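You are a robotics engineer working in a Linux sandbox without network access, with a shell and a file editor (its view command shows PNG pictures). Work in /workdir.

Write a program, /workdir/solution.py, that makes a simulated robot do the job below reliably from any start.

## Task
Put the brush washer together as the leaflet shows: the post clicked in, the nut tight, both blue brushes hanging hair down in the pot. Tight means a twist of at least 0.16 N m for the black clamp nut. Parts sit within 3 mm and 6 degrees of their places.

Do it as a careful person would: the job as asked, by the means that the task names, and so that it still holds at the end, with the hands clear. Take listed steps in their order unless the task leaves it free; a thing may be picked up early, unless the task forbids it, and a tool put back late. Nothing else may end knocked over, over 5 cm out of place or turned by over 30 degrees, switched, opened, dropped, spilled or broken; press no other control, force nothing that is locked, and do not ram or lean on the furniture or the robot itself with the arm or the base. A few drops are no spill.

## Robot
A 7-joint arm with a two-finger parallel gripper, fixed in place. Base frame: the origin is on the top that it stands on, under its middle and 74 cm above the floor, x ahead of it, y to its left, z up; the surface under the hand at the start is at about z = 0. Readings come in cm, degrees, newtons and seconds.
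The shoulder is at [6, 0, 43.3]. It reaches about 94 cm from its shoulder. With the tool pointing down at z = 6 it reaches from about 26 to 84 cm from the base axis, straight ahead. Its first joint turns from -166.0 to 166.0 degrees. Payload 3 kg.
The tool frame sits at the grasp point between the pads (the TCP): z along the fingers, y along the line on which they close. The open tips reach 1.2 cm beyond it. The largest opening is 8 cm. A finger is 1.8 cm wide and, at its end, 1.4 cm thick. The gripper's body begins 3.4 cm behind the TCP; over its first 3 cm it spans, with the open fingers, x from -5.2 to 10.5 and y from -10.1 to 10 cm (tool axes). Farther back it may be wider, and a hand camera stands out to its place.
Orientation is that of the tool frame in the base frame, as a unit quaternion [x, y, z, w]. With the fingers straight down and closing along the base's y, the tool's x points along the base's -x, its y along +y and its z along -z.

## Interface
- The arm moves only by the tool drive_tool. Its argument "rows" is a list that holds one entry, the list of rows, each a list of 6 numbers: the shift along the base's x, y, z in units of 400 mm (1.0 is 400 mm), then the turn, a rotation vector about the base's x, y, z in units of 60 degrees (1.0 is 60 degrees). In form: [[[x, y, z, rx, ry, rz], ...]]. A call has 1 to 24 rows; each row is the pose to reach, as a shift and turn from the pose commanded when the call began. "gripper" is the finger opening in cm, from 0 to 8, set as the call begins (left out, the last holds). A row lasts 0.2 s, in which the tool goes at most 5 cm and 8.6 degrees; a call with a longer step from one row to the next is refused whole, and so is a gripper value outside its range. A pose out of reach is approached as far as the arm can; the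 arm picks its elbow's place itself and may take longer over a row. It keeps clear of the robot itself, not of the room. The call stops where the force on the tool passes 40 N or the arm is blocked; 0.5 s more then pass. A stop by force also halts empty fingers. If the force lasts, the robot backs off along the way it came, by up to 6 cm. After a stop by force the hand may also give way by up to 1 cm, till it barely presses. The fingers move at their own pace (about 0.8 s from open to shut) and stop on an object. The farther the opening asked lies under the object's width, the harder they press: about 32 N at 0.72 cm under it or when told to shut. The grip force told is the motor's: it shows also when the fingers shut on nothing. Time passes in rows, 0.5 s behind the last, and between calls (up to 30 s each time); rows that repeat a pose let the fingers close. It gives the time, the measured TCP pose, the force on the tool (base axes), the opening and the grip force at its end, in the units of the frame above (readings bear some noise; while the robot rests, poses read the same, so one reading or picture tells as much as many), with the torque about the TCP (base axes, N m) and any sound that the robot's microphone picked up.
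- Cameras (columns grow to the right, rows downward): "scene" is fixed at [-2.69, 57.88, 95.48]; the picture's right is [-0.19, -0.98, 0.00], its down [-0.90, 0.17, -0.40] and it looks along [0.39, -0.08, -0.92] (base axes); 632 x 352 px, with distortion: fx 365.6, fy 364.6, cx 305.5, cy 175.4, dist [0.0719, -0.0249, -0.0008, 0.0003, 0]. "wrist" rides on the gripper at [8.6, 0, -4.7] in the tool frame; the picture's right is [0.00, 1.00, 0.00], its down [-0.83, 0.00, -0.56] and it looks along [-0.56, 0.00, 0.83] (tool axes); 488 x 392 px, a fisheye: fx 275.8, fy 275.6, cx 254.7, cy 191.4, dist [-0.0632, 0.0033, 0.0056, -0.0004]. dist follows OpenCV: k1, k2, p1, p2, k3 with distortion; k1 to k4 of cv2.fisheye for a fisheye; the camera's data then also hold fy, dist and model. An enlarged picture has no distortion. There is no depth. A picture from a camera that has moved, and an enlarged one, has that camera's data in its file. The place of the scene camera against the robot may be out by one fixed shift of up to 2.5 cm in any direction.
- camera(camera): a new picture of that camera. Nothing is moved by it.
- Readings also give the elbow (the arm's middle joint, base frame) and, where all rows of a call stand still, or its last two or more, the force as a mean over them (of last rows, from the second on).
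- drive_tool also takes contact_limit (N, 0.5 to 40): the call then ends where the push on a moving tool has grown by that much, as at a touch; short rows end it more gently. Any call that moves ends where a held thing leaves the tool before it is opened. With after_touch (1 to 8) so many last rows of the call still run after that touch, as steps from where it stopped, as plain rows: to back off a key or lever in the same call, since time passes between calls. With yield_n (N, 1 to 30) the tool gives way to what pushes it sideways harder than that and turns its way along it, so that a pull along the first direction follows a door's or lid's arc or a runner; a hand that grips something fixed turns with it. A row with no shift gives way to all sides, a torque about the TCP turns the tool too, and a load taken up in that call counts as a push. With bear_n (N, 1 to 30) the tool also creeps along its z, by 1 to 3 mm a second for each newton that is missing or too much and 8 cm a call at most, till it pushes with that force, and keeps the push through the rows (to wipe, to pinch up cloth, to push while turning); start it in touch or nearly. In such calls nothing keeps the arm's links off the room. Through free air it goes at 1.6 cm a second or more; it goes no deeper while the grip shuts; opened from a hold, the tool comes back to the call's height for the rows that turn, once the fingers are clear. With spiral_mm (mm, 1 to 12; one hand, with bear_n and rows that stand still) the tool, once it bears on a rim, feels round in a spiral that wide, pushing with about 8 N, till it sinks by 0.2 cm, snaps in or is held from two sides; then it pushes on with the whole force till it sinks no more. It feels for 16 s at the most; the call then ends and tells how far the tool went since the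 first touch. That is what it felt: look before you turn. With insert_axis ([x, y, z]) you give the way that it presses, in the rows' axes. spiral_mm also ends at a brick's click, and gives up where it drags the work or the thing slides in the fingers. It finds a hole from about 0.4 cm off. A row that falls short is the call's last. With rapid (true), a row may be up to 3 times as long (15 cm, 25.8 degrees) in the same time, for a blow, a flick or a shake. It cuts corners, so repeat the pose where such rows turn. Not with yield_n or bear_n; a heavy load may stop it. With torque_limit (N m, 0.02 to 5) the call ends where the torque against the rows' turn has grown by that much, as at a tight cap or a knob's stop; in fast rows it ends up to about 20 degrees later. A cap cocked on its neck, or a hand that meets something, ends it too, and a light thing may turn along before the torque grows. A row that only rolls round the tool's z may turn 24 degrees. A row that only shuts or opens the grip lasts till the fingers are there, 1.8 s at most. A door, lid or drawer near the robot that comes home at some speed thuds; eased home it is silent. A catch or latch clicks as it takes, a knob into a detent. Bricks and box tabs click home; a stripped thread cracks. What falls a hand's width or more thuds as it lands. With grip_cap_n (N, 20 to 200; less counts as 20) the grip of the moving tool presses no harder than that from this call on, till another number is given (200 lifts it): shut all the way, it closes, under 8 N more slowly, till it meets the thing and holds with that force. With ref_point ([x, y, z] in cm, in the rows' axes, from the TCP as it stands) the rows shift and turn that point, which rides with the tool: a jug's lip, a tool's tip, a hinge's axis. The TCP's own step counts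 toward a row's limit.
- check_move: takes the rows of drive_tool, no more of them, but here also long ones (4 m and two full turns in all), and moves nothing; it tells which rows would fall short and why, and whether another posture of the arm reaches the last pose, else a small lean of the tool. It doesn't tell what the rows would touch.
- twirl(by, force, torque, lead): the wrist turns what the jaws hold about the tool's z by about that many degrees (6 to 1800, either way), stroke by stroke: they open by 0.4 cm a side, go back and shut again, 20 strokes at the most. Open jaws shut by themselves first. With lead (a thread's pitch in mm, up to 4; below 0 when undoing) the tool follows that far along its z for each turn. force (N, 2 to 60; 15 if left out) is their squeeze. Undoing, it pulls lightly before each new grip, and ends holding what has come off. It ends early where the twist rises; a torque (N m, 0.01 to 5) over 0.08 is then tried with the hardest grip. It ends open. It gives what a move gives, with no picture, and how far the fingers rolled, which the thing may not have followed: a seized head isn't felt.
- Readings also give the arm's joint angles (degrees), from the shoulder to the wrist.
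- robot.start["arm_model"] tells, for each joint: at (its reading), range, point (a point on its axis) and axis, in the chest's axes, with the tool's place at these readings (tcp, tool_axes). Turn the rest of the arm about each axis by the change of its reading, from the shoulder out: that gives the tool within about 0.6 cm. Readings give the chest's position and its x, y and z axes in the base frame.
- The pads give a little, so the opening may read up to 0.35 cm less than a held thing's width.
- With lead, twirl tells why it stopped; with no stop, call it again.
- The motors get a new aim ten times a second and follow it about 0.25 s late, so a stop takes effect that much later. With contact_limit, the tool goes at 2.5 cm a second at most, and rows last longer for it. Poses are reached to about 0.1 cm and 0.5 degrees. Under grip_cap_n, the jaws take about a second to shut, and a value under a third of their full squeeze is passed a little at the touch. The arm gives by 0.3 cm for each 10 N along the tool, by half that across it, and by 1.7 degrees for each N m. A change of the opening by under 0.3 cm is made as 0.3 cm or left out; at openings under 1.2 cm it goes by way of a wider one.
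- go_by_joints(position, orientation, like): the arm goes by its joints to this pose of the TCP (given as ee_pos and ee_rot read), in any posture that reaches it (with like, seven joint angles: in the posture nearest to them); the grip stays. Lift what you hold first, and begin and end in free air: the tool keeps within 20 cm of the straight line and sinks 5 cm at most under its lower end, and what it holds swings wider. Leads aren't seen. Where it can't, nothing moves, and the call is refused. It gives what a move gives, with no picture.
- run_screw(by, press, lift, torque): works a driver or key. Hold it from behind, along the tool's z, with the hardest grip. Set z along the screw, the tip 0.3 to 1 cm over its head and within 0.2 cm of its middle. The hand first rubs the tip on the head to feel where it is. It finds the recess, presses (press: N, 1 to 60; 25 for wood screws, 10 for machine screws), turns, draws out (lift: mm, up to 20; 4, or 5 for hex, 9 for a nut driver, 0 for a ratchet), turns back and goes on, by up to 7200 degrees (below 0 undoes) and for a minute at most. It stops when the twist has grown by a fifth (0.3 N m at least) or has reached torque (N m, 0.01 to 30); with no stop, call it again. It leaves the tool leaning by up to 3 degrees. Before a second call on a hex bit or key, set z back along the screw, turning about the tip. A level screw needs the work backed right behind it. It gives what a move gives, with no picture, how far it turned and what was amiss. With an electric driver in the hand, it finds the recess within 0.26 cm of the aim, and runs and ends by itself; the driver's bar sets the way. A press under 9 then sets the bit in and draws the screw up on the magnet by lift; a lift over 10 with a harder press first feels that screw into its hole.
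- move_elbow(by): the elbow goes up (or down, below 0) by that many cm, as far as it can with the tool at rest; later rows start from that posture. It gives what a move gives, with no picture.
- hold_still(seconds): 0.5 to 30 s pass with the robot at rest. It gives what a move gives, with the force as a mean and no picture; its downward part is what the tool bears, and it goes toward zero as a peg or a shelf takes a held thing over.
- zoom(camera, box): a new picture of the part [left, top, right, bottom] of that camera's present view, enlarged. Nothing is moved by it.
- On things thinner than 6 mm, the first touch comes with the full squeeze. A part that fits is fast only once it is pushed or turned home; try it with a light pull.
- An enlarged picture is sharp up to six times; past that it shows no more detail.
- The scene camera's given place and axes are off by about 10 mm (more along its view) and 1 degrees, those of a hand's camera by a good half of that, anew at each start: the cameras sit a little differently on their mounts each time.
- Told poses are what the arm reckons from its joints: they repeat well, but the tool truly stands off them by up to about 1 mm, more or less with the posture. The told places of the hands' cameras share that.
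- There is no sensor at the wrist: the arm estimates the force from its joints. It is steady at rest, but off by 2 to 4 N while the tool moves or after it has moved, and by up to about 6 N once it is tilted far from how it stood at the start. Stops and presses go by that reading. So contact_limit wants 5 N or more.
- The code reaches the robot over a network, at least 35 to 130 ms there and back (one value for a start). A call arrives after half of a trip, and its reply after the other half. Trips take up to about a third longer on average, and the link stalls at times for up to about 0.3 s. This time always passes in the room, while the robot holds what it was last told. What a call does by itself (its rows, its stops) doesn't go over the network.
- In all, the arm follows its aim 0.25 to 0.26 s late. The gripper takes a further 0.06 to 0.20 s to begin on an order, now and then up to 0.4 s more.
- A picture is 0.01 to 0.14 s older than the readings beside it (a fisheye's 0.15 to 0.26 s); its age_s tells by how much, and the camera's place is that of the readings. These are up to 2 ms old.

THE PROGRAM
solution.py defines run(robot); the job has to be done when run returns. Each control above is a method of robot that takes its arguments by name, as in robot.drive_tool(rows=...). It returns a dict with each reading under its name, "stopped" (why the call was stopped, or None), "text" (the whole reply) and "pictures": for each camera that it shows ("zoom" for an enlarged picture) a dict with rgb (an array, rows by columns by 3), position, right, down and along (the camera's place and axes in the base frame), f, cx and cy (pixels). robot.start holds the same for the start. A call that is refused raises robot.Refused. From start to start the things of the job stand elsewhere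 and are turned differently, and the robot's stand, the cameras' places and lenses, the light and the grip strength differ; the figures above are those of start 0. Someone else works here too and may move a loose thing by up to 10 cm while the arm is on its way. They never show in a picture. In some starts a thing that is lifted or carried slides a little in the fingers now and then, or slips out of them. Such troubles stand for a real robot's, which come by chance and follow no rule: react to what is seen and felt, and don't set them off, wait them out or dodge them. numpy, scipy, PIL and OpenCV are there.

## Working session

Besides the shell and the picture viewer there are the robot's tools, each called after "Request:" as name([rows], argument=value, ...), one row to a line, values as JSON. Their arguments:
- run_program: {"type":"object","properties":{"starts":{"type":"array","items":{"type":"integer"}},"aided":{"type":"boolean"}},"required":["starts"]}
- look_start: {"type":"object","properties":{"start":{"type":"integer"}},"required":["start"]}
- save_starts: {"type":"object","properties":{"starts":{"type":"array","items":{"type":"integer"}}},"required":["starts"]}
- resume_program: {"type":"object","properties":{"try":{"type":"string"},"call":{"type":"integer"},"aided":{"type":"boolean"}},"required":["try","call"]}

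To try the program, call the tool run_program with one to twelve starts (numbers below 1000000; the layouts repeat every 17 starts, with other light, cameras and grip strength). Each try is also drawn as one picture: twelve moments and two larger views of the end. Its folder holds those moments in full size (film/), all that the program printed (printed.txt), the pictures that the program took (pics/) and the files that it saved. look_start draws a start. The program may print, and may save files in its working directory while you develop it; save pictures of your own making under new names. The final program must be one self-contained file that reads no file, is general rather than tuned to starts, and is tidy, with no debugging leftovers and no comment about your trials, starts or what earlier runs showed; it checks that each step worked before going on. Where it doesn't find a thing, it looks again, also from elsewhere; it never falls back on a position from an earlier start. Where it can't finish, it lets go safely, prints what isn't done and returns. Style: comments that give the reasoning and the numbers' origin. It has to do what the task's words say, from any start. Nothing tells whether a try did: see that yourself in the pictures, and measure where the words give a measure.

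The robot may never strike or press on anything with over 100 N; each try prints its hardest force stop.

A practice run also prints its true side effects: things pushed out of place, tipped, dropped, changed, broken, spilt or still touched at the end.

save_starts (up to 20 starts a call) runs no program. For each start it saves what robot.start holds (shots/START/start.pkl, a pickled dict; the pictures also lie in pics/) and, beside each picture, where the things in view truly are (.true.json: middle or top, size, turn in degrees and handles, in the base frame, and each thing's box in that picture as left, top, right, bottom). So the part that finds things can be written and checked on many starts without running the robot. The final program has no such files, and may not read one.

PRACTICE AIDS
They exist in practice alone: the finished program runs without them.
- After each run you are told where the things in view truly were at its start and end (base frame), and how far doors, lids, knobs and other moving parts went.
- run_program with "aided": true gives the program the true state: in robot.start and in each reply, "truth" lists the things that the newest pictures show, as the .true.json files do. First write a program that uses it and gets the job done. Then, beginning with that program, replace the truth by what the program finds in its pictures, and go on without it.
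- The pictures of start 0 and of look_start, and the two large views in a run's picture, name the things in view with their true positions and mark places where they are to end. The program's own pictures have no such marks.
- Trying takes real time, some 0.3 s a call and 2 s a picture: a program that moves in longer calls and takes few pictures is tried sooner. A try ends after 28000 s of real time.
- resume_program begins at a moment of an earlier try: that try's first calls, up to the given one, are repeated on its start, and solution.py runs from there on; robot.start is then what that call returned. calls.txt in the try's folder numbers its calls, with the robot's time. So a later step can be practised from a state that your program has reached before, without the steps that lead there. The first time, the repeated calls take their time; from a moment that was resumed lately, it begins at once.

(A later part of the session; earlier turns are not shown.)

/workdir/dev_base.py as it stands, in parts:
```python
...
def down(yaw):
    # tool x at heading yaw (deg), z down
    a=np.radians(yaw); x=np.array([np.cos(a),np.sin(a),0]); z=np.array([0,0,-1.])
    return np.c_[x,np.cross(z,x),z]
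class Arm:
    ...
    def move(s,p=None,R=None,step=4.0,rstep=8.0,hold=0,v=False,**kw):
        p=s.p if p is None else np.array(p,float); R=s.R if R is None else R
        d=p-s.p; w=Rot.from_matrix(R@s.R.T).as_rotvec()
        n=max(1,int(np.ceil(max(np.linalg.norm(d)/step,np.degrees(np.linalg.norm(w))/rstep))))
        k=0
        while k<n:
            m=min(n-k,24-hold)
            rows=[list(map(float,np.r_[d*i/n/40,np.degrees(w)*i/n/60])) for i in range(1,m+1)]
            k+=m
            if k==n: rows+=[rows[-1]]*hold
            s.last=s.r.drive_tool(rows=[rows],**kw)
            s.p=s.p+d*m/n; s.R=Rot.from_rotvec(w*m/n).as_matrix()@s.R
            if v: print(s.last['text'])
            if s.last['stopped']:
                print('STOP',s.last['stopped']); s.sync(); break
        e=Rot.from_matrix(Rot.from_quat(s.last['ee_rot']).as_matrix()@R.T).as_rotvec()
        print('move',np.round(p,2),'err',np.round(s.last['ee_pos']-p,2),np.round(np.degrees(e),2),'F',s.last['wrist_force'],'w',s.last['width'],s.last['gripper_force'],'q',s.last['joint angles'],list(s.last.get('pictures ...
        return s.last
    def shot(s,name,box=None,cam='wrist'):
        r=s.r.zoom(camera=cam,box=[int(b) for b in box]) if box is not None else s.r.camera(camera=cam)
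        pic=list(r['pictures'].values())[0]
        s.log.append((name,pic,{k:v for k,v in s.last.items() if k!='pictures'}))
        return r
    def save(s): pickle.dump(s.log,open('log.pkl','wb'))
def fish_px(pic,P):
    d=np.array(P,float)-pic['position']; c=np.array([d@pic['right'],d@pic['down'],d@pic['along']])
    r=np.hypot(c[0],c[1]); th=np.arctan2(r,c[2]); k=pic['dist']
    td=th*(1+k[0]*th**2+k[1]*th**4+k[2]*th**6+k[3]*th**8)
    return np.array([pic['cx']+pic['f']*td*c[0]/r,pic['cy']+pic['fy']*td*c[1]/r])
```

View /workdir/tmp/a.png

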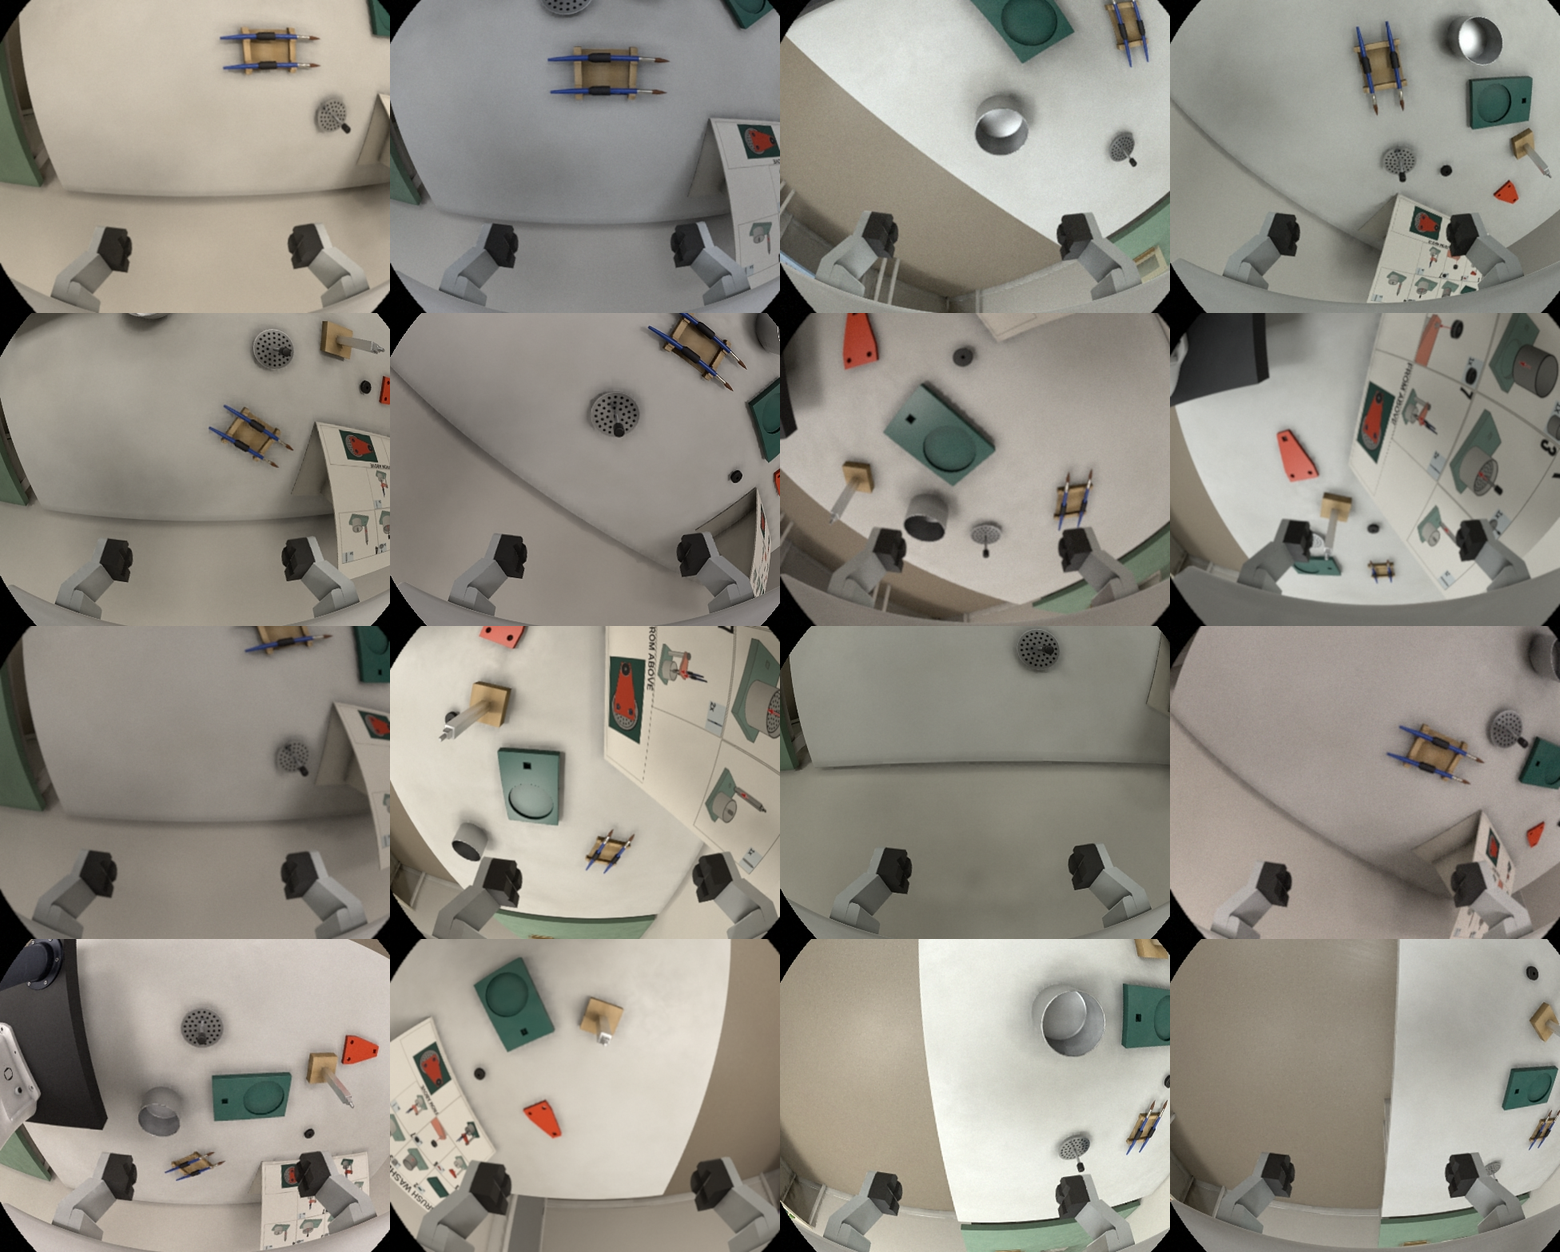

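```bash
cd /workdir; cat > dev_kin.py <<'E'
def skew(v):
    K=np.zeros(v.shape[:-1]+(3,3)); K[...,0,1],K[...,0,2],K[...,1,2]=-v[...,2],v[...,1],-v[...,0]
    return K-np.swapaxes(K,-1,-2)
class Kin:
    def __init__(s,start):
        m=start['arm_model']; c=np.array(start['chest position']); A=np.array(start['chest axes'])
        s.q0=np.radians(m['at']); s.lo,s.hi=np.radians(m['range']).T
        s.pt=np.array(m['point'])@A+c; s.ax=np.array(m['axis'])@A; s.ax/=np.linalg.norm(s.ax,axis=1)[:,None]
        s.p0=np.array(m['tcp'])@A+c; s.R0=Rot.from_matrix((np.array(m['tool_axes'])@A).T).as_matrix()
        s.K=skew(s.ax); s.KK=s.K@s.K
    def fk(s,q):
        q=np.atleast_2d(q); n=len(q); R=np.tile(np.eye(3),(n,1,1)); t=np.zeros((n,3))
        P=np.zeros((n,7,3)); A=np.zeros((n,7,3))
        for j in range(7):
            P[:,j]=R@s.pt[j]+t; A[:,j]=R@s.ax[j]
            d=(q[:,j]-s.q0[j])[:,None,None]
            R=R@(np.eye(3)+np.sin(d)*s.K[j]+(1-np.cos(d))*s.KK[j]); t=P[:,j]-R@s.pt[j]
        return R@s.p0+t,R@s.R0,P,A
    def ik(s,p,R,q,it=60,margin=np.radians(4)):
        q=np.array(np.atleast_2d(q),float); mid=(s.lo+s.hi)/2; half=(s.hi-s.lo)/2
        for k in range(it):
            pp,RR,P,A=s.fk(q)
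            e=np.c_[(p-pp)/30,Rot.from_matrix(R@np.swapaxes(RR,1,2)).as_rotvec()]
            J=np.swapaxes(np.concatenate([np.cross(A,pp[:,None]-P)/30,A],2),1,2)
            Ji=np.swapaxes(J,1,2)@np.linalg.inv(J@np.swapaxes(J,1,2)+1e-3*np.eye(6))
            u=(q-mid)/half; g=-0.3*u**7; g[:,2]-=0.1*q[:,2]
            if k>it-8: g*=0
            dq=(Ji@e[...,None])[...,0]+g-(Ji@(J@g[...,None]))[...,0]
            dq*=np.minimum(1,0.4/np.abs(dq).max(1).clip(1e-9))[:,None]
            q=np.clip(q+dq,s.lo+margin,s.hi-margin)
        return q,np.linalg.norm(e,axis=1)*30
    def solve(s,p,R):
        az=np.arctan2(p[1],p[0]-6)
        seeds=np.array([[az,.3,0,2.1,a,.8,b] for a in(0,1.2,-1.2) for b in (-2.5,-.8,1.2)])
        q,e=s.ik(np.array(p,float),R,seeds)
        u=np.abs((q-(s.lo+s.hi)/2)/((s.hi-s.lo)/2))
        c=e*10+(u**8).sum(1)+.2*np.abs(q[:,2])+.1*np.abs(q[:,4])
        i=c.argmin(); return q[i],e[i]
def go(a,kin,p,R):
    q,e=kin.solve(p,R)
    if e>.1: print('no ik',p,e); return False
    try: r=a.r.go_by_joints(position=list(map(float,p)),orientation=list(map(float,Rot.from_matrix(R).as_quat())),like=list(map(float,np.degrees(q))))
    except a.r.Refused as x: print('refused',x); return False
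    a.last=r; a.p=np.array(p,float); a.R=R
    er=Rot.from_matrix(Rot.from_quat(r['ee_rot']).as_matrix()@R.T).as_rotvec()
    print('go',r['clock'],np.round(p,1),np.round(r['ee_pos']-a.p,2),np.round(np.degrees(er),2),np.round(np.degrees(q)),r['joint angles'],r['stopped'])
    return True
E
cat dev_base.py dev_kin.py > solution.py; cat >> solution.py <<'E'
def box_for(pic,P,rad):
    c=fish_px(pic,P); h=rad/np.linalg.norm(np.array(P)-pic['position'])*276
    return [max(0,c[0]-h),max(0,c[1]-h),min(488,c[0]+h),min(392,c[1]+h)]
def run(robot):
    a=Arm(robot); kin=Kin(robot.start)
    def view(name,P,yaw,dist,rads,off=8,tilt=0):
        R=down(yaw)@Rot.from_euler('y',tilt,degrees=True).as_matrix(); P=np.array(P,float)
        o=np.radians(off)
        cam=P-R@np.array([-np.sin(o),0,np.cos(o)])*dist
        p=cam-R@np.array([8.6,0,-4.7])
        a.move([a.p[0],a.p[1],max(a.p[2],26)])
        if not go(a,kin,[p[0],p[1],max(p[2],26)],R): return
        a.move(p,R,hold=2)
        r=a.shot(name); pic=r['pictures']['wrist']
        for Q,rad in rads: a.shot(name+'_z',box_for(pic,P+Q,rad))
    Z=np.zeros(3)
    u=np.array([np.cos(np.radians(15)),np.sin(np.radians(15)),0])
    for yaw,d,t in ((195,20,20),(150,24,10),(105,24,0),(240,26,0),(300,28,20)):
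        view('foot',[25,48.1,1.8],yaw,d,[(Z,10),(-5.3*u,2)],off=8+t,tilt=t)
    for yaw in (240,200,280):
        view('hanger',[29.5,77.6,1],yaw,15,[(Z,6.5)],off=25,tilt=10)
    for yaw,o in ((240,5),(208,45),(163,55)):
        view('post',[25.1,62,13],yaw,14,[(Z,2.0)],off=o)
    view('nut',[39.4,71.6,1],220,22,[(Z,2.5)],off=40)
    for yaw in (180,270,140):
        view('brush',[41.7,23.4,1.6],yaw,17,[(Z,9.5),(np.array([-2.5,4,0]),4.5),(np.array([-2,-4,0]),4.5)],off=20,tilt=15)
    view('sieve',[52.4,37.2,3.5],150,16,[(Z,5)],off=55)
    view('sieve',[52.4,37.2,3.5],180,16,[(Z,5)],off=10)
    view('pot',[23.1,23.1,5],260,16,[(Z,5.5)],off=10)
    a.move([a.p[0],a.p[1],30])
    sc=robot.start['pictures']['scene']
    for R in (down(180)@Rot.from_euler('y',-66,degrees=True).as_matrix(),Rot.from_euler('z',-90,degrees=True).as_matrix()@down(180)@Rot.from_euler('y',-90,degrees=True).as_matrix(),
              np.c_[-sc['down'],sc['along'],-sc['right']]@np.diag([1,1,1]), np.c_[sc['along'],sc['down'],-sc['right']]):
        if np.linalg.det(R)<0: R[:,1]*=-1
        R=Rot.from_matrix(R).as_matrix()
        P=np.array([30,52,42.])
        if go(a,kin,P,R):
            d=P-R[:,2]*8-sc['position']; c=np.array([d@sc['right'],d@sc['down']])/(d@sc['along'])*sc['f']+[sc['cx'],sc['cy']]
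            a.shot('hand',[max(0,c[0]-150),max(0,c[1]-84),min(632,c[0]+150),min(352,c[1]+84)],cam='scene')
    a.save()
E
```

```text
(no output)
```

Request:
run_program(starts=[0], aided=true)

```text
start 0: the program ran to its end; ended at 91 s after 89 calls; force stops 0; side effects: none; picture: runs/004_start0/film.png
truly, at the start (base frame, cm): brush washer foot middle [25.0, 48.1, 0.9], turned 15.0 degrees; steel rinsing pot middle [23.1, 23.1, 3.0], turned -81.0 degrees; rinsing sieve middle [52.4, 37.2, 3.5], turned -28.0 degrees; red brush hanger middle [29.5, 77.6, 0.5], turned -120.0 degrees; blue wash brush middle [39.2, 23.1, 1.6], turned 7.0 degrees; blue wash brush middle [44.0, 23.7, 1.6], turned 7.0 degrees; square washer post middle [25.1, 62.0, 7.3], turned -62.0 degrees; black clamp nut middle [39.4, 71.6, 0.7], turned -122.0 degrees; double brush rest middle [41.7, 22.8, 0.8], turned -83.0 degrees
truly, at the end (base frame, cm): brush washer foot middle [25.0, 48.1, 0.9], turned 15.0 degrees; steel rinsing pot middle [23.1, 23.1, 3.0], turned -81.0 degrees; red brush hanger middle [29.5, 77.6, 0.5], turned -120.0 degrees; blue wash brush middle [39.2, 23.1, 1.6], turned 7.0 degrees; square washer post middle [25.1, 62.0, 7.3], turned -62.0 degrees; black clamp nut middle [39.4, 71.6, 0.7], turned -122.0 degrees; small peg block middle [25.1, 62.0, 1.0], turned -62.0 degrees
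 -37.] [39.3, 6.1, 2.9, 137.4, -15.6, 47.8, -36.4] None
move [41.7  29.01 11.77] err [0.   0.01 0.02] [ 0.05 -0.    0.  ] F [0.2, -0.8, 0.3] w 7.99 0.2 q [42.7, 26.9, -2.0, 135.1, -21.5, 29.7, -29.4] []
move [41.7  29.01 26.  ] err [ 0.06  0.03 -0.1 ] [ 0.05 -0.    0.  ] F [0.1, 2.3, -0.7] w 7.99 0.0 q [40.4, 6.4, 1.7, 137.3, -15.4, 47.6, -36.4] []
go 57.8 [46.  19.8 26. ] [ 0.05  0.07 -0.1 ] [-0.09 -0.05  0.03] [ 23.   3.   0. 142.  20.  43.  48.] [30.5, 3.4, -7.4, 142.1, 20.2, 43.4, 47.2] None
move [46.   19.79 11.77] err [-0.04 -0.01  0.  ] [-0.2  -0.01  0.04] F [-0.4, 1.3, 3.5] w 7.99 0.1 q [27.3, 25.3, -1.5, 138.8, 33.9, 26.2, 34.0] []
move [46.   19.79 26.  ] err [-0.03 -0.03  0.04] [-0.2  -0.01  0.04] F [-1.1, 0.8, 1.6] w 7.99 0.1 q [29.9, 3.0, -6.9, 142.2, 19.9, 43.5, 47.5] []
go 64.3 [48.5 39.5 26. ] [ 0.08 -0.05 -0.01] [-0.11  0.03 -0.13] [ 47.  19.  -4. 121.   2.  40.  72.] [46.7, 18.9, -4.0, 120.7, 1.9, 40.6, 71.7] None
move [48.5  39.45  7.98] err [ 0.03 -0.05  0.05] [-0.11  0.03 -0.13] F [-1.3, 0.2, -1.1] w 7.99 0.0 q [45.4, 41.9, -2.2, 116.2, 3.7, 22.0, 70.5] []
move [48.5  39.45 26.  ] err [-0.03 -0.02  0.08] [-0.11  0.03 -0.13] F [-1.1, 0.6, 0.0] w 7.99 0.0 q [46.7, 18.7, -3.8, 120.8, 1.7, 40.6, 71.8] []
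go 70.6 [58.2 37.2 26. ] [0.05 0.04 0.02] [0.   0.   0.11] [ 35.  28.   0. 106.  -0.  46.  35.] [35.8, 27.7, -0.4, 106.2, 0.3, 46.1, 35.2] None
move [58.22 37.2  14.56] err [0.03 0.01 0.  ] [-0.   -0.23  0.11] F [-0.5, 2.0, 1.0] w 7.99 0.0 q [35.7, 40.2, -0.2, 105.1, 0.1, 34.6, 35.4] []
move [58.22 37.2  26.  ] err [-0.01 -0.01  0.02] [-0.   -0.23  0.11] F [-1.8, 0.3, 1.2] w 7.99 0.0 q [35.6, 27.5, -0.1, 106.5, -0.1, 45.8, 35.5] []
go 76.3 [24.1 28.8 26. ] [-0.02  0.03 -0.01] [-0.09 -0.07 -0.14] [ 58. -16.  -0. 167.  -0.  30. -22.] [56.4, -16.3, 1.8, 166.6, 0.7, 29.7, -22.5] None
move [24.11 28.83 16.06] err [-0.02 -0.02  0.01] [-0.09 -0.07 -0.23] F [-0.9, -0.5, 1.5] w 7.99 0.0 q [55.3, 6.7, 1.9, 165.5, -2.5, 7.8, -20.1] []
move [24.11 28.83 30.  ] err [-0.04 -0.02  0.03] [-0.01 -0.16 -0.23] F [-0.8, 1.9, 2.1] w 7.99 0.1 q [56.7, -23.9, 1.4, 165.2, 0.8, 38.8, -22.4] []
no ik [30. 52. 42.] 5.878707260199818
no ik [30. 52. 42.] 2.991370775144894
go 83.9 [30. 52. 42.] [0.03 0.02 0.02] [0.1  0.04 0.05] [ 62.  -4.  -1. 145. 157.  54.  81.] [62.1, -3.4, -1.4, 144.7, 157.0, 53.7, 80.7] None
go 91.2 [30. 52. 42.] [ 0.06  0.   -0.02] [-0.21  0.17  0.14] [  58.   -4.    2.  145.  157.   54. -189.] [49.6, -3.5, 11.1, 144.7, 156.9, 53.5, -188.5] None
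```

```bash
cd /workdir; grep -v ^move runs/004_start0/printed.txt | head -14; python3 - <<'E'
import pickle,numpy as np
from PIL import Image
L=pickle.load(open('runs/004_start0/log.pkl','rb'))
print([(i,n) for i,(n,p,r) in enumerate(L)])
def m(sel,out,cols=4):
    ims=[L[i][1]['rgb'] for i in sel]; h=max(i.shape[0] for i in ims); w=max(i.shape[1] for i in ims)
    M=np.zeros((h*((len(ims)+cols-1)//cols),w*cols,3),np.uint8)
    for k,i in enumerate(ims): M[k//cols*h:k//cols*h+i.shape[0],k%cols*w:k%cols*w+i.shape[1]]=i
    Image.fromarray(M).save(out)
z=[i for i,(n,p,r) in enumerate(L) if n.endswith('_z')]
m([2,5]+[i for i in z if L[i][0][:4] in('hang','post','nut_','siev')][:10],'tmp/a.png')
m([i for i,(n,p,r) in enumerate(L) if n=='hand'],'tmp/b.png',2)
E
```

```text
go 3.6 [28.6 49.1 26. ] [0.07 0.02 0.04] [ 0.03  0.11 -0.18] [ 61.  19.  -0. 118.  17.  58.  35.] [59.7, 19.3, 1.5, 117.7, 16.5, 58.1, 35.7] None
go 9.2 [28.7 45.9 26. ] [-0.04 -0.    0.07] [0.11 0.19 0.09] [ 65.  10.  -3. 135.  18.  37.  78.] [63.1, 9.6, -1.2, 134.6, 17.5, 36.8, 77.8] None
no ik [np.float64(26.361348209615098), np.float64(43.019379314923526), 26] 5.374776164454221
go 15.1 [27.5 52.4 26. ] [ 0.01  0.02 -0.03] [-0.27  0.24  0.  ] [ 68.  17.  -0. 124.   0.  39.   8.] [67.2, 17.1, 0.5, 123.4, 0.1, 39.7, 7.6] None
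go 19.3 [23.7 50.3 26. ] [-0.    0.03  0.05] [0.06 0.15 0.03] [ 75.  18.  -0. 119. -17.  58. -35.] [71.5, 18.5, 3.1, 118.9, -17.6, 58.3, -34.0] None
no ik [np.float64(31.385457282166307), np.float64(80.86570780821276), 26] 7.462307996581042
no ik [np.float64(33.04350058971745), np.float64(78.88972873976189), 26] 5.001404445950402
no ik [np.float64(28.845187557765957), np.float64(81.3136258989014), 26] 6.9098142787320445
go 25.9 [28.8 68.4 26. ] [ 0.01 -0.    0.  ] [ 0.06 -0.1   0.  ] [72. 41. -0. 84.  0. 55. 12.] [71.1, 41.0, 0.6, 83.7, -0.4, 55.2, 11.8] None
go 29.6 [24.  61.4 26. ] [-0.    0.    0.03] [-0.08 -0.14 -0.34] [ 74.  27.  -0. 107.   0.  46.  46.] [74.5, 27.4, -0.8, 106.7, 0.2, 46.0, 45.9] None
go 33.9 [22.4 62.8 26. ] [-0.04  0.    0.01] [ 0.02  0.11 -0.14] [ 87.  30. -13. 104.   9.  47.  87.] [85.3, 29.3, -10.9, 104.3, 7.3, 47.1, 87.9] None
go 39.1 [35.2 68.  26. ] [-0.02  0.   -0.02] [-0.15  0.07  0.13] [67. 45.  0. 77. -0. 58. 27.] [66.7, 45.1, 0.2, 76.5, -0.2, 58.5, 26.8] None
go 44.9 [47.3 23.4 26. ] [ 0.06 -0.02  0.05] [-0.13 -0.05 -0.1 ] [ 27.  10.   0. 132.   9.  52.  21.] [29.7, 9.6, -2.2, 131.9, 9.1, 52.3, 21.1] None
go 50.6 [41.7 29.  26. ] [-0.01  0.02  0.06] [-0.11  0.02  0.16] [ 42.   6.  -0. 137. -15.  48. -37.] [39.3, 6.1, 2.9, 137.4, -15.6, 47.8, -36.4] None
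[(0, 'foot'), (1, 'foot_z'), (2, 'foot_z'), (3, 'foot'), (4, 'foot_z'), (5, 'foot_z'), (6, 'foot'), (7, 'foot_z'), (8, 'foot_z'), (9, 'foot'), (10, 'foot_z'), (11, 'foot_z'), (12, 'post'), (13, 'post_z'), (14, 'post'), (15, 'post_z'), (16, 'post'), (17, 'post_z'), (18, 'nut'), (19, 'nut_z'), (20, 'brush'), (21, 'brush_z'), (22, 'brush_z'), (23, 'brush_z'), (24, 'brush'), (25, 'brush_z'), (26, 'brush_z'), (27, 'brush_z'), (28, 'brush'), (29, 'brush_z'), (30, 'brush_z'), (31, 'brush_z'), (32, 'sieve'), (33, 'sieve_z'), (34, 'sieve'), (35, 'sieve_z'), (36, 'pot'), (37, 'pot_z'), (38, 'hand'), (39, 'hand')]
```

View /workdir/tmp/a.png

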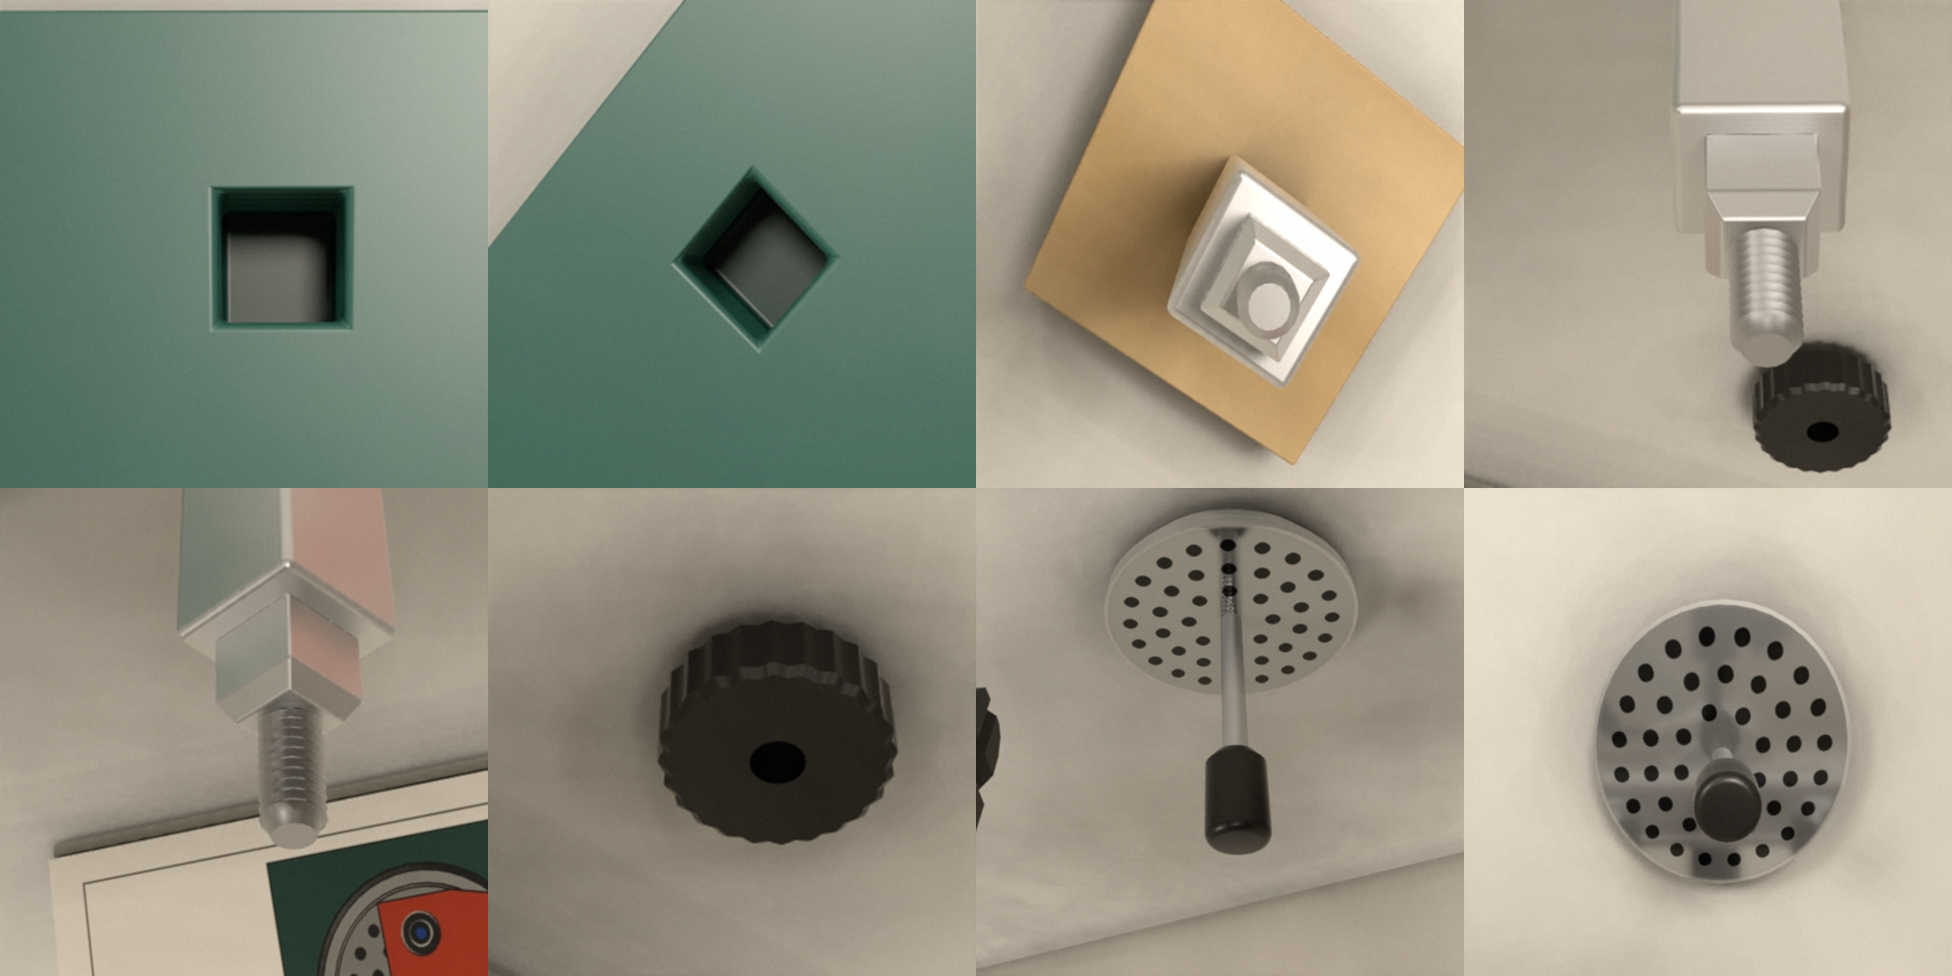

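View /workdir/tmp/b.png

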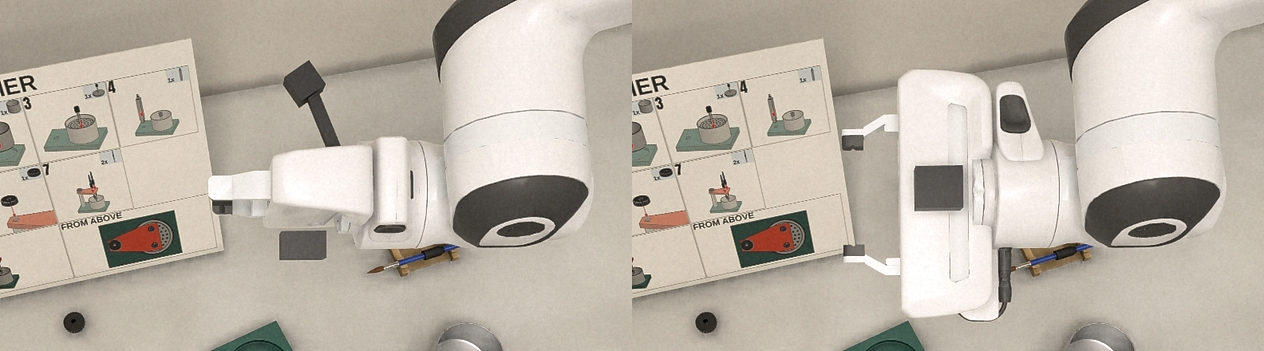

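```bash
cd /workdir; python3 - <<'E'
import pickle,numpy as np
from scipy.spatial.transform import Rotation as Rot
np.set_printoptions(precision=3,suppress=True,linewidth=200)
L=pickle.load(open('runs/004_start0/log.pkl','rb'))+pickle.load(open('runs/003_start0/log.pkl','rb'))
A=[];b=[]
for n,p,r in L:
    if n.endswith('_z') or n=='hand': continue
    R=Rot.from_quat(r['ee_rot']).as_matrix()
    Rc=np.c_[p['right'],p['down'],p['along']]
    A.append(np.c_[R,np.eye(3)]); b.append(p['position']-r['ee_pos'])
    print(n,r['ee_pos'],R.T@(p['position']-r['ee_pos']),Rot.from_matrix(R.T@Rc).as_euler('zyx',degrees=True))
A=np.vstack(A);b=np.concatenate(b);x=np.linalg.lstsq(A,b,rcond=None)[0];print(x,(A@x-b).std())
E
```

```text
foot [28.56, 49.06, 14.25] [ 8.647  0.026 -4.652] [ 89.907 -34.15   -0.098]
foot [28.77, 45.97, 19.39] [ 8.664 -0.05  -4.668] [ 89.99  -34.236   0.008]
foot [27.53, 52.44, 22.85] [ 8.641  0.066 -4.668] [ 89.862 -34.117  -0.074]
foot [23.7, 50.34, 22.18] [ 8.502  0.099 -4.69 ] [ 90.081 -34.184   0.019]
post [28.79, 68.4, 22.27] [ 8.607  0.088 -4.693] [ 89.98  -34.174  -0.047]
post [23.99, 61.39, 18.19] [ 8.667  0.057 -4.699] [ 90.002 -34.118   0.006]
post [22.36, 62.83, 16.35] [ 8.689 -0.002 -4.663] [ 89.921 -34.203  -0.043]
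nut [35.1, 68.06, 13.17] [ 8.621  0.08  -4.654] [ 90.011 -34.207  -0.061]
brush [47.31, 23.38, 11.77] [ 8.661  0.017 -4.67 ] [ 89.947 -34.151  -0.043]
brush [41.7, 29.02, 11.79] [ 8.536  0.1   -4.717] [ 89.938 -34.113  -0.034]
brush [45.96, 19.78, 11.77] [ 8.647 -0.039 -4.679] [ 89.999 -34.1    -0.057]
sieve [48.53, 39.4, 8.03] [ 8.689 -0.035 -4.664] [ 90.016 -34.206   0.026]
sieve [58.25, 37.21, 14.56] [ 8.661  0.057 -4.705] [ 90.02  -34.087   0.051]
pot [24.09, 28.81, 16.07] [ 8.615  0.116 -4.679] [ 89.94  -34.17   -0.095]
brush [44.3, 23.39, 12.81] [ 8.65  0.04 -4.7 ] [ 89.929 -34.167  -0.049]
sieve [55.07, 37.16, 14.76] [ 8.67  0.03 -4.65] [ 89.924 -34.154  -0.061]
pot [24.29, 24.14, 17.05] [ 8.646  0.043 -4.692] [ 89.934 -34.165  -0.06 ]
foot [26.55, 48.45, 15.81] [ 8.649  0.03  -4.675] [ 89.895 -34.17   -0.059]
post [26.93, 65.16, 20.4] [ 8.618  0.081 -4.675] [ 89.925 -34.229  -0.035]
hanger [27.56, 72.11, 16.46] [ 8.618 -0.087 -4.746] [ 89.913 -34.178   0.038]
[ 8.583  0.006 -4.749 -0.091  0.012 -0.064] 0.018054986556829977
```

```bash
cd /workdir; cat > meas.py <<'E'
import pickle,numpy as np,cv2
from scipy.spatial.transform import Rotation as Rot
from scipy.optimize import least_squares
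from PIL import Image
np.set_printoptions(precision=3,suppress=True,linewidth=200)
RM=np.c_[[0,1,0],[-.8273,0,-.5617],[-.5617,0,.8273]]; RM=Rot.from_matrix(RM).as_matrix()
TM=np.array([8.58,0,-4.75])
class V:
    def __init__(s,pic,rd):
        s.pic=pic; s.rgb=pic['rgb']; s.img=cv2.GaussianBlur(np.sqrt(pic['rgb'].astype(np.float32)/255),(0,0),.7)
        s.Rc=Rot.from_matrix(np.c_[pic['right'],pic['down'],pic['along']]).as_matrix(); s.Rt=s.Rc@RM.T; s.pt=np.array(rd['ee_pos'])
    def pose(s,c): return s.pt+s.Rt@(TM+c[3:6]), s.Rc@Rot.from_rotvec(c[:3]).as_matrix()
    def proj(s,P,c):
        C,R=s.pose(c); d=(P-C)@R; p=s.pic
        if p.get('model')=='fisheye':
            r=np.hypot(d[...,0],d[...,1]); th=np.arctan2(r,d[...,2]); k=p['dist']
            g=th*(1+k[0]*th**2+k[1]*th**4+k[2]*th**6+k[3]*th**8)/r
        else: g=1/d[...,2]
        return np.stack([p['cx']+p['f']*g*d[...,0],p['cy']+p.get('fy',p['f'])*g*d[...,1]],-1)
    def back(s,uv,z,c):
        C,R=s.pose(c); p=s.pic; d=R@np.array([(uv[0]-p['cx'])/p['f'],(uv[1]-p['cy'])/p['f'],1]); return C+d*(z-C[2])/d[2]
    def snap(s,uv,n,w):
        t=np.c_[-n[:,1],n[:,0]]; k=np.arange(-w,w+.1,.5)
        X=uv[:,None,None]+n[:,None,None]*k[None,:,None,None]+t[:,None,None]*np.arange(-2,3)[None,None,:,None]
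        X=X.astype(np.float32).reshape(len(uv),-1,2)
        pr=cv2.remap(s.img,X[...,0],X[...,1],cv2.INTER_LINEAR,borderMode=cv2.BORDER_REPLICATE).reshape(len(uv),len(k),5,3).mean(2)
        g=np.linalg.norm(pr[:,2:]-pr[:,:-2],axis=2); k=k[1:-1]
        i=g.argmax(1).clip(1,len(k)-2); r=np.arange(len(uv)); a,b,c=g[r,i-1],g[r,i],g[r,i+1]
        d=k[i]+.25*(a-c)/np.minimum(a-2*b+c,-1e-9); ok=(b>=a)&(b>=c)&(b>.01)
        h,wd=s.rgb.shape[:2]; ok&=(uv>3).all(1)&(uv[:,0]<wd-4)&(uv[:,1]<h-4)
        return d,ok
def seg(a,b,n=12):
    a=np.array(a,float);b=np.array(b,float);t=np.linspace(.08,.92,n)[:,None]
    return np.stack([a+(b-a)*t,a+(b-a)*(t+.001)],1)
def poly(pts,z,n=12): return np.concatenate([seg([*pts[i],z],[*pts[(i+1)%len(pts)],z],n) for i in range(len(pts))])
def rect(cx,cy,hx,hy,z,n=12): return poly([(cx-hx,cy-hy),(cx+hx,cy-hy),(cx+hx,cy+hy),(cx-hx,cy+hy)],z,n)
def circ(cx,cy,r,z,n=40):
    a=np.linspace(0,2*np.pi,n,endpoint=False)[:,None]+[0,.001]
    return np.stack([cx+r*np.cos(a),cy+r*np.sin(a),z+0*a],-1)
def place(E,x,y,yaw,z=0): return E@Rot.from_euler('z',yaw).as_matrix().T+[x,y,z]
def fit(views,model,x0,ws,fs=.5):
    x=np.array(x0,float)
    for w in ws:
        obs=[]
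        for v in views:
            E,c=model(x,v); u=v.proj(E,c); t=u[:,1]-u[:,0]; t/=np.linalg.norm(t,axis=1)[:,None]; n=np.c_[-t[:,1],t[:,0]]
            d,ok=v.snap(u[:,0],n,w); obs.append((u[:,0]+n*d[:,None],n,ok))
        def res(x,split=False):
            o=[]
            for v,(q,n,ok) in zip(views,obs):
                E,c=model(x,v); o.append(((v.proj(E[:,0],c)-q)*n).sum(1)[ok])
            return o if split else np.concatenate(o)
        x=least_squares(res,x,loss='cauchy',f_scale=max(fs,w/6),x_scale='jac').x
    print('res',[round(float(np.median(np.abs(r))),2) for r in res(x,True)])
    return x
def draw(v,E,c,k=2):
    im=cv2.resize(v.rgb,None,fx=k,fy=k,interpolation=cv2.INTER_CUBIC)
    for u in v.proj(E[:,0],c):
        if np.abs(u).max()<5000: cv2.circle(im,tuple(int(round(a)) for a in ((u+.5)*k-.5)*8),8,(255,0,255),-1,cv2.LINE_AA,3)
    return im
def sheet(ims,out,cols):
    h=max(i.shape[0] for i in ims); w=max(i.shape[1] for i in ims)
    M=np.zeros((h*((len(ims)+cols-1)//cols),w*cols,3),np.uint8)
    for k,i in enumerate(ims): M[k//cols*h:k//cols*h+i.shape[0],k%cols*w:k%cols*w+i.shape[1]]=i
    Image.fromarray(M).save(out)
L=pickle.load(open('runs/004_start0/log.pkl','rb'))+pickle.load(open('runs/003_start0/log.pkl','rb'))
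W=[V(p,r) for n,p,r in L]
E
cat > m1.py <<'E'
from meas import *
names=[n for n,p,r in L]
fv=[W[i] for i,n in enumerate(names) if n[:4]=='foot']
big=[v for v in fv if v.pic['f']<800]
def m0(x,v): return place(rect(0,0,7.8,5.2,1.8),*x[6:9],x[9]),x[:6]
x=fit(big,m0,[0]*6+[25,48.1,np.radians(15),0],[14,8,4,2,2]); print(np.degrees(x[:3]),x[3:])
for sel in ([v for v in big if 'model' in v.pic],[v for v in big if 'model' not in v.pic]):
    y=fit(sel,m0,x,[3,2,2]); print(np.degrees(y[:3]),y[3:])
def m1(y,v): return place(np.r_[rect(y[0],y[1],y[2],y[2],1.8,8),circ(y[3],y[4],y[5],1.8)],*x[6:9],x[9]),x[:6]
y=fit(big,m1,[-5.3,0,.7,2.6,0,4.3],[10,6,3,2]); print(y)
np.save('tmp/cal.npy',x)
sheet([draw(v,np.r_[m0(x,v)[0],m1(y,v)[0]],x[:6],1) for v in fv[:12]],'tmp/a.png',3)
E
python3 m1.py
```

```text
res [0.44, 0.26, 0.28, 0.2, 0.5, 0.3, 0.49, 0.22, 0.38, 0.16]
[0.187 0.    0.276] [ 0.126 -0.236  0.189 24.97  48.146  0.257 -0.128]
res [0.21, 0.15, 0.14, 0.14, 0.08]
[0.015 0.075 0.383] [ 0.162 -0.247  0.176 24.98  48.148  0.256 -0.121]
res [0.18, 0.16, 0.27, 0.18, 0.13]
[0.218 0.05  0.306] [ 0.118 -0.27   0.199 24.971 48.145  0.258 -0.135]
res [0.27, 0.37, 0.34, 0.14, 0.43, 0.34, 0.43, 0.59, 0.32, 0.3]
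[-5.471 -0.01   0.654  2.504 -0.004  4.299]
```

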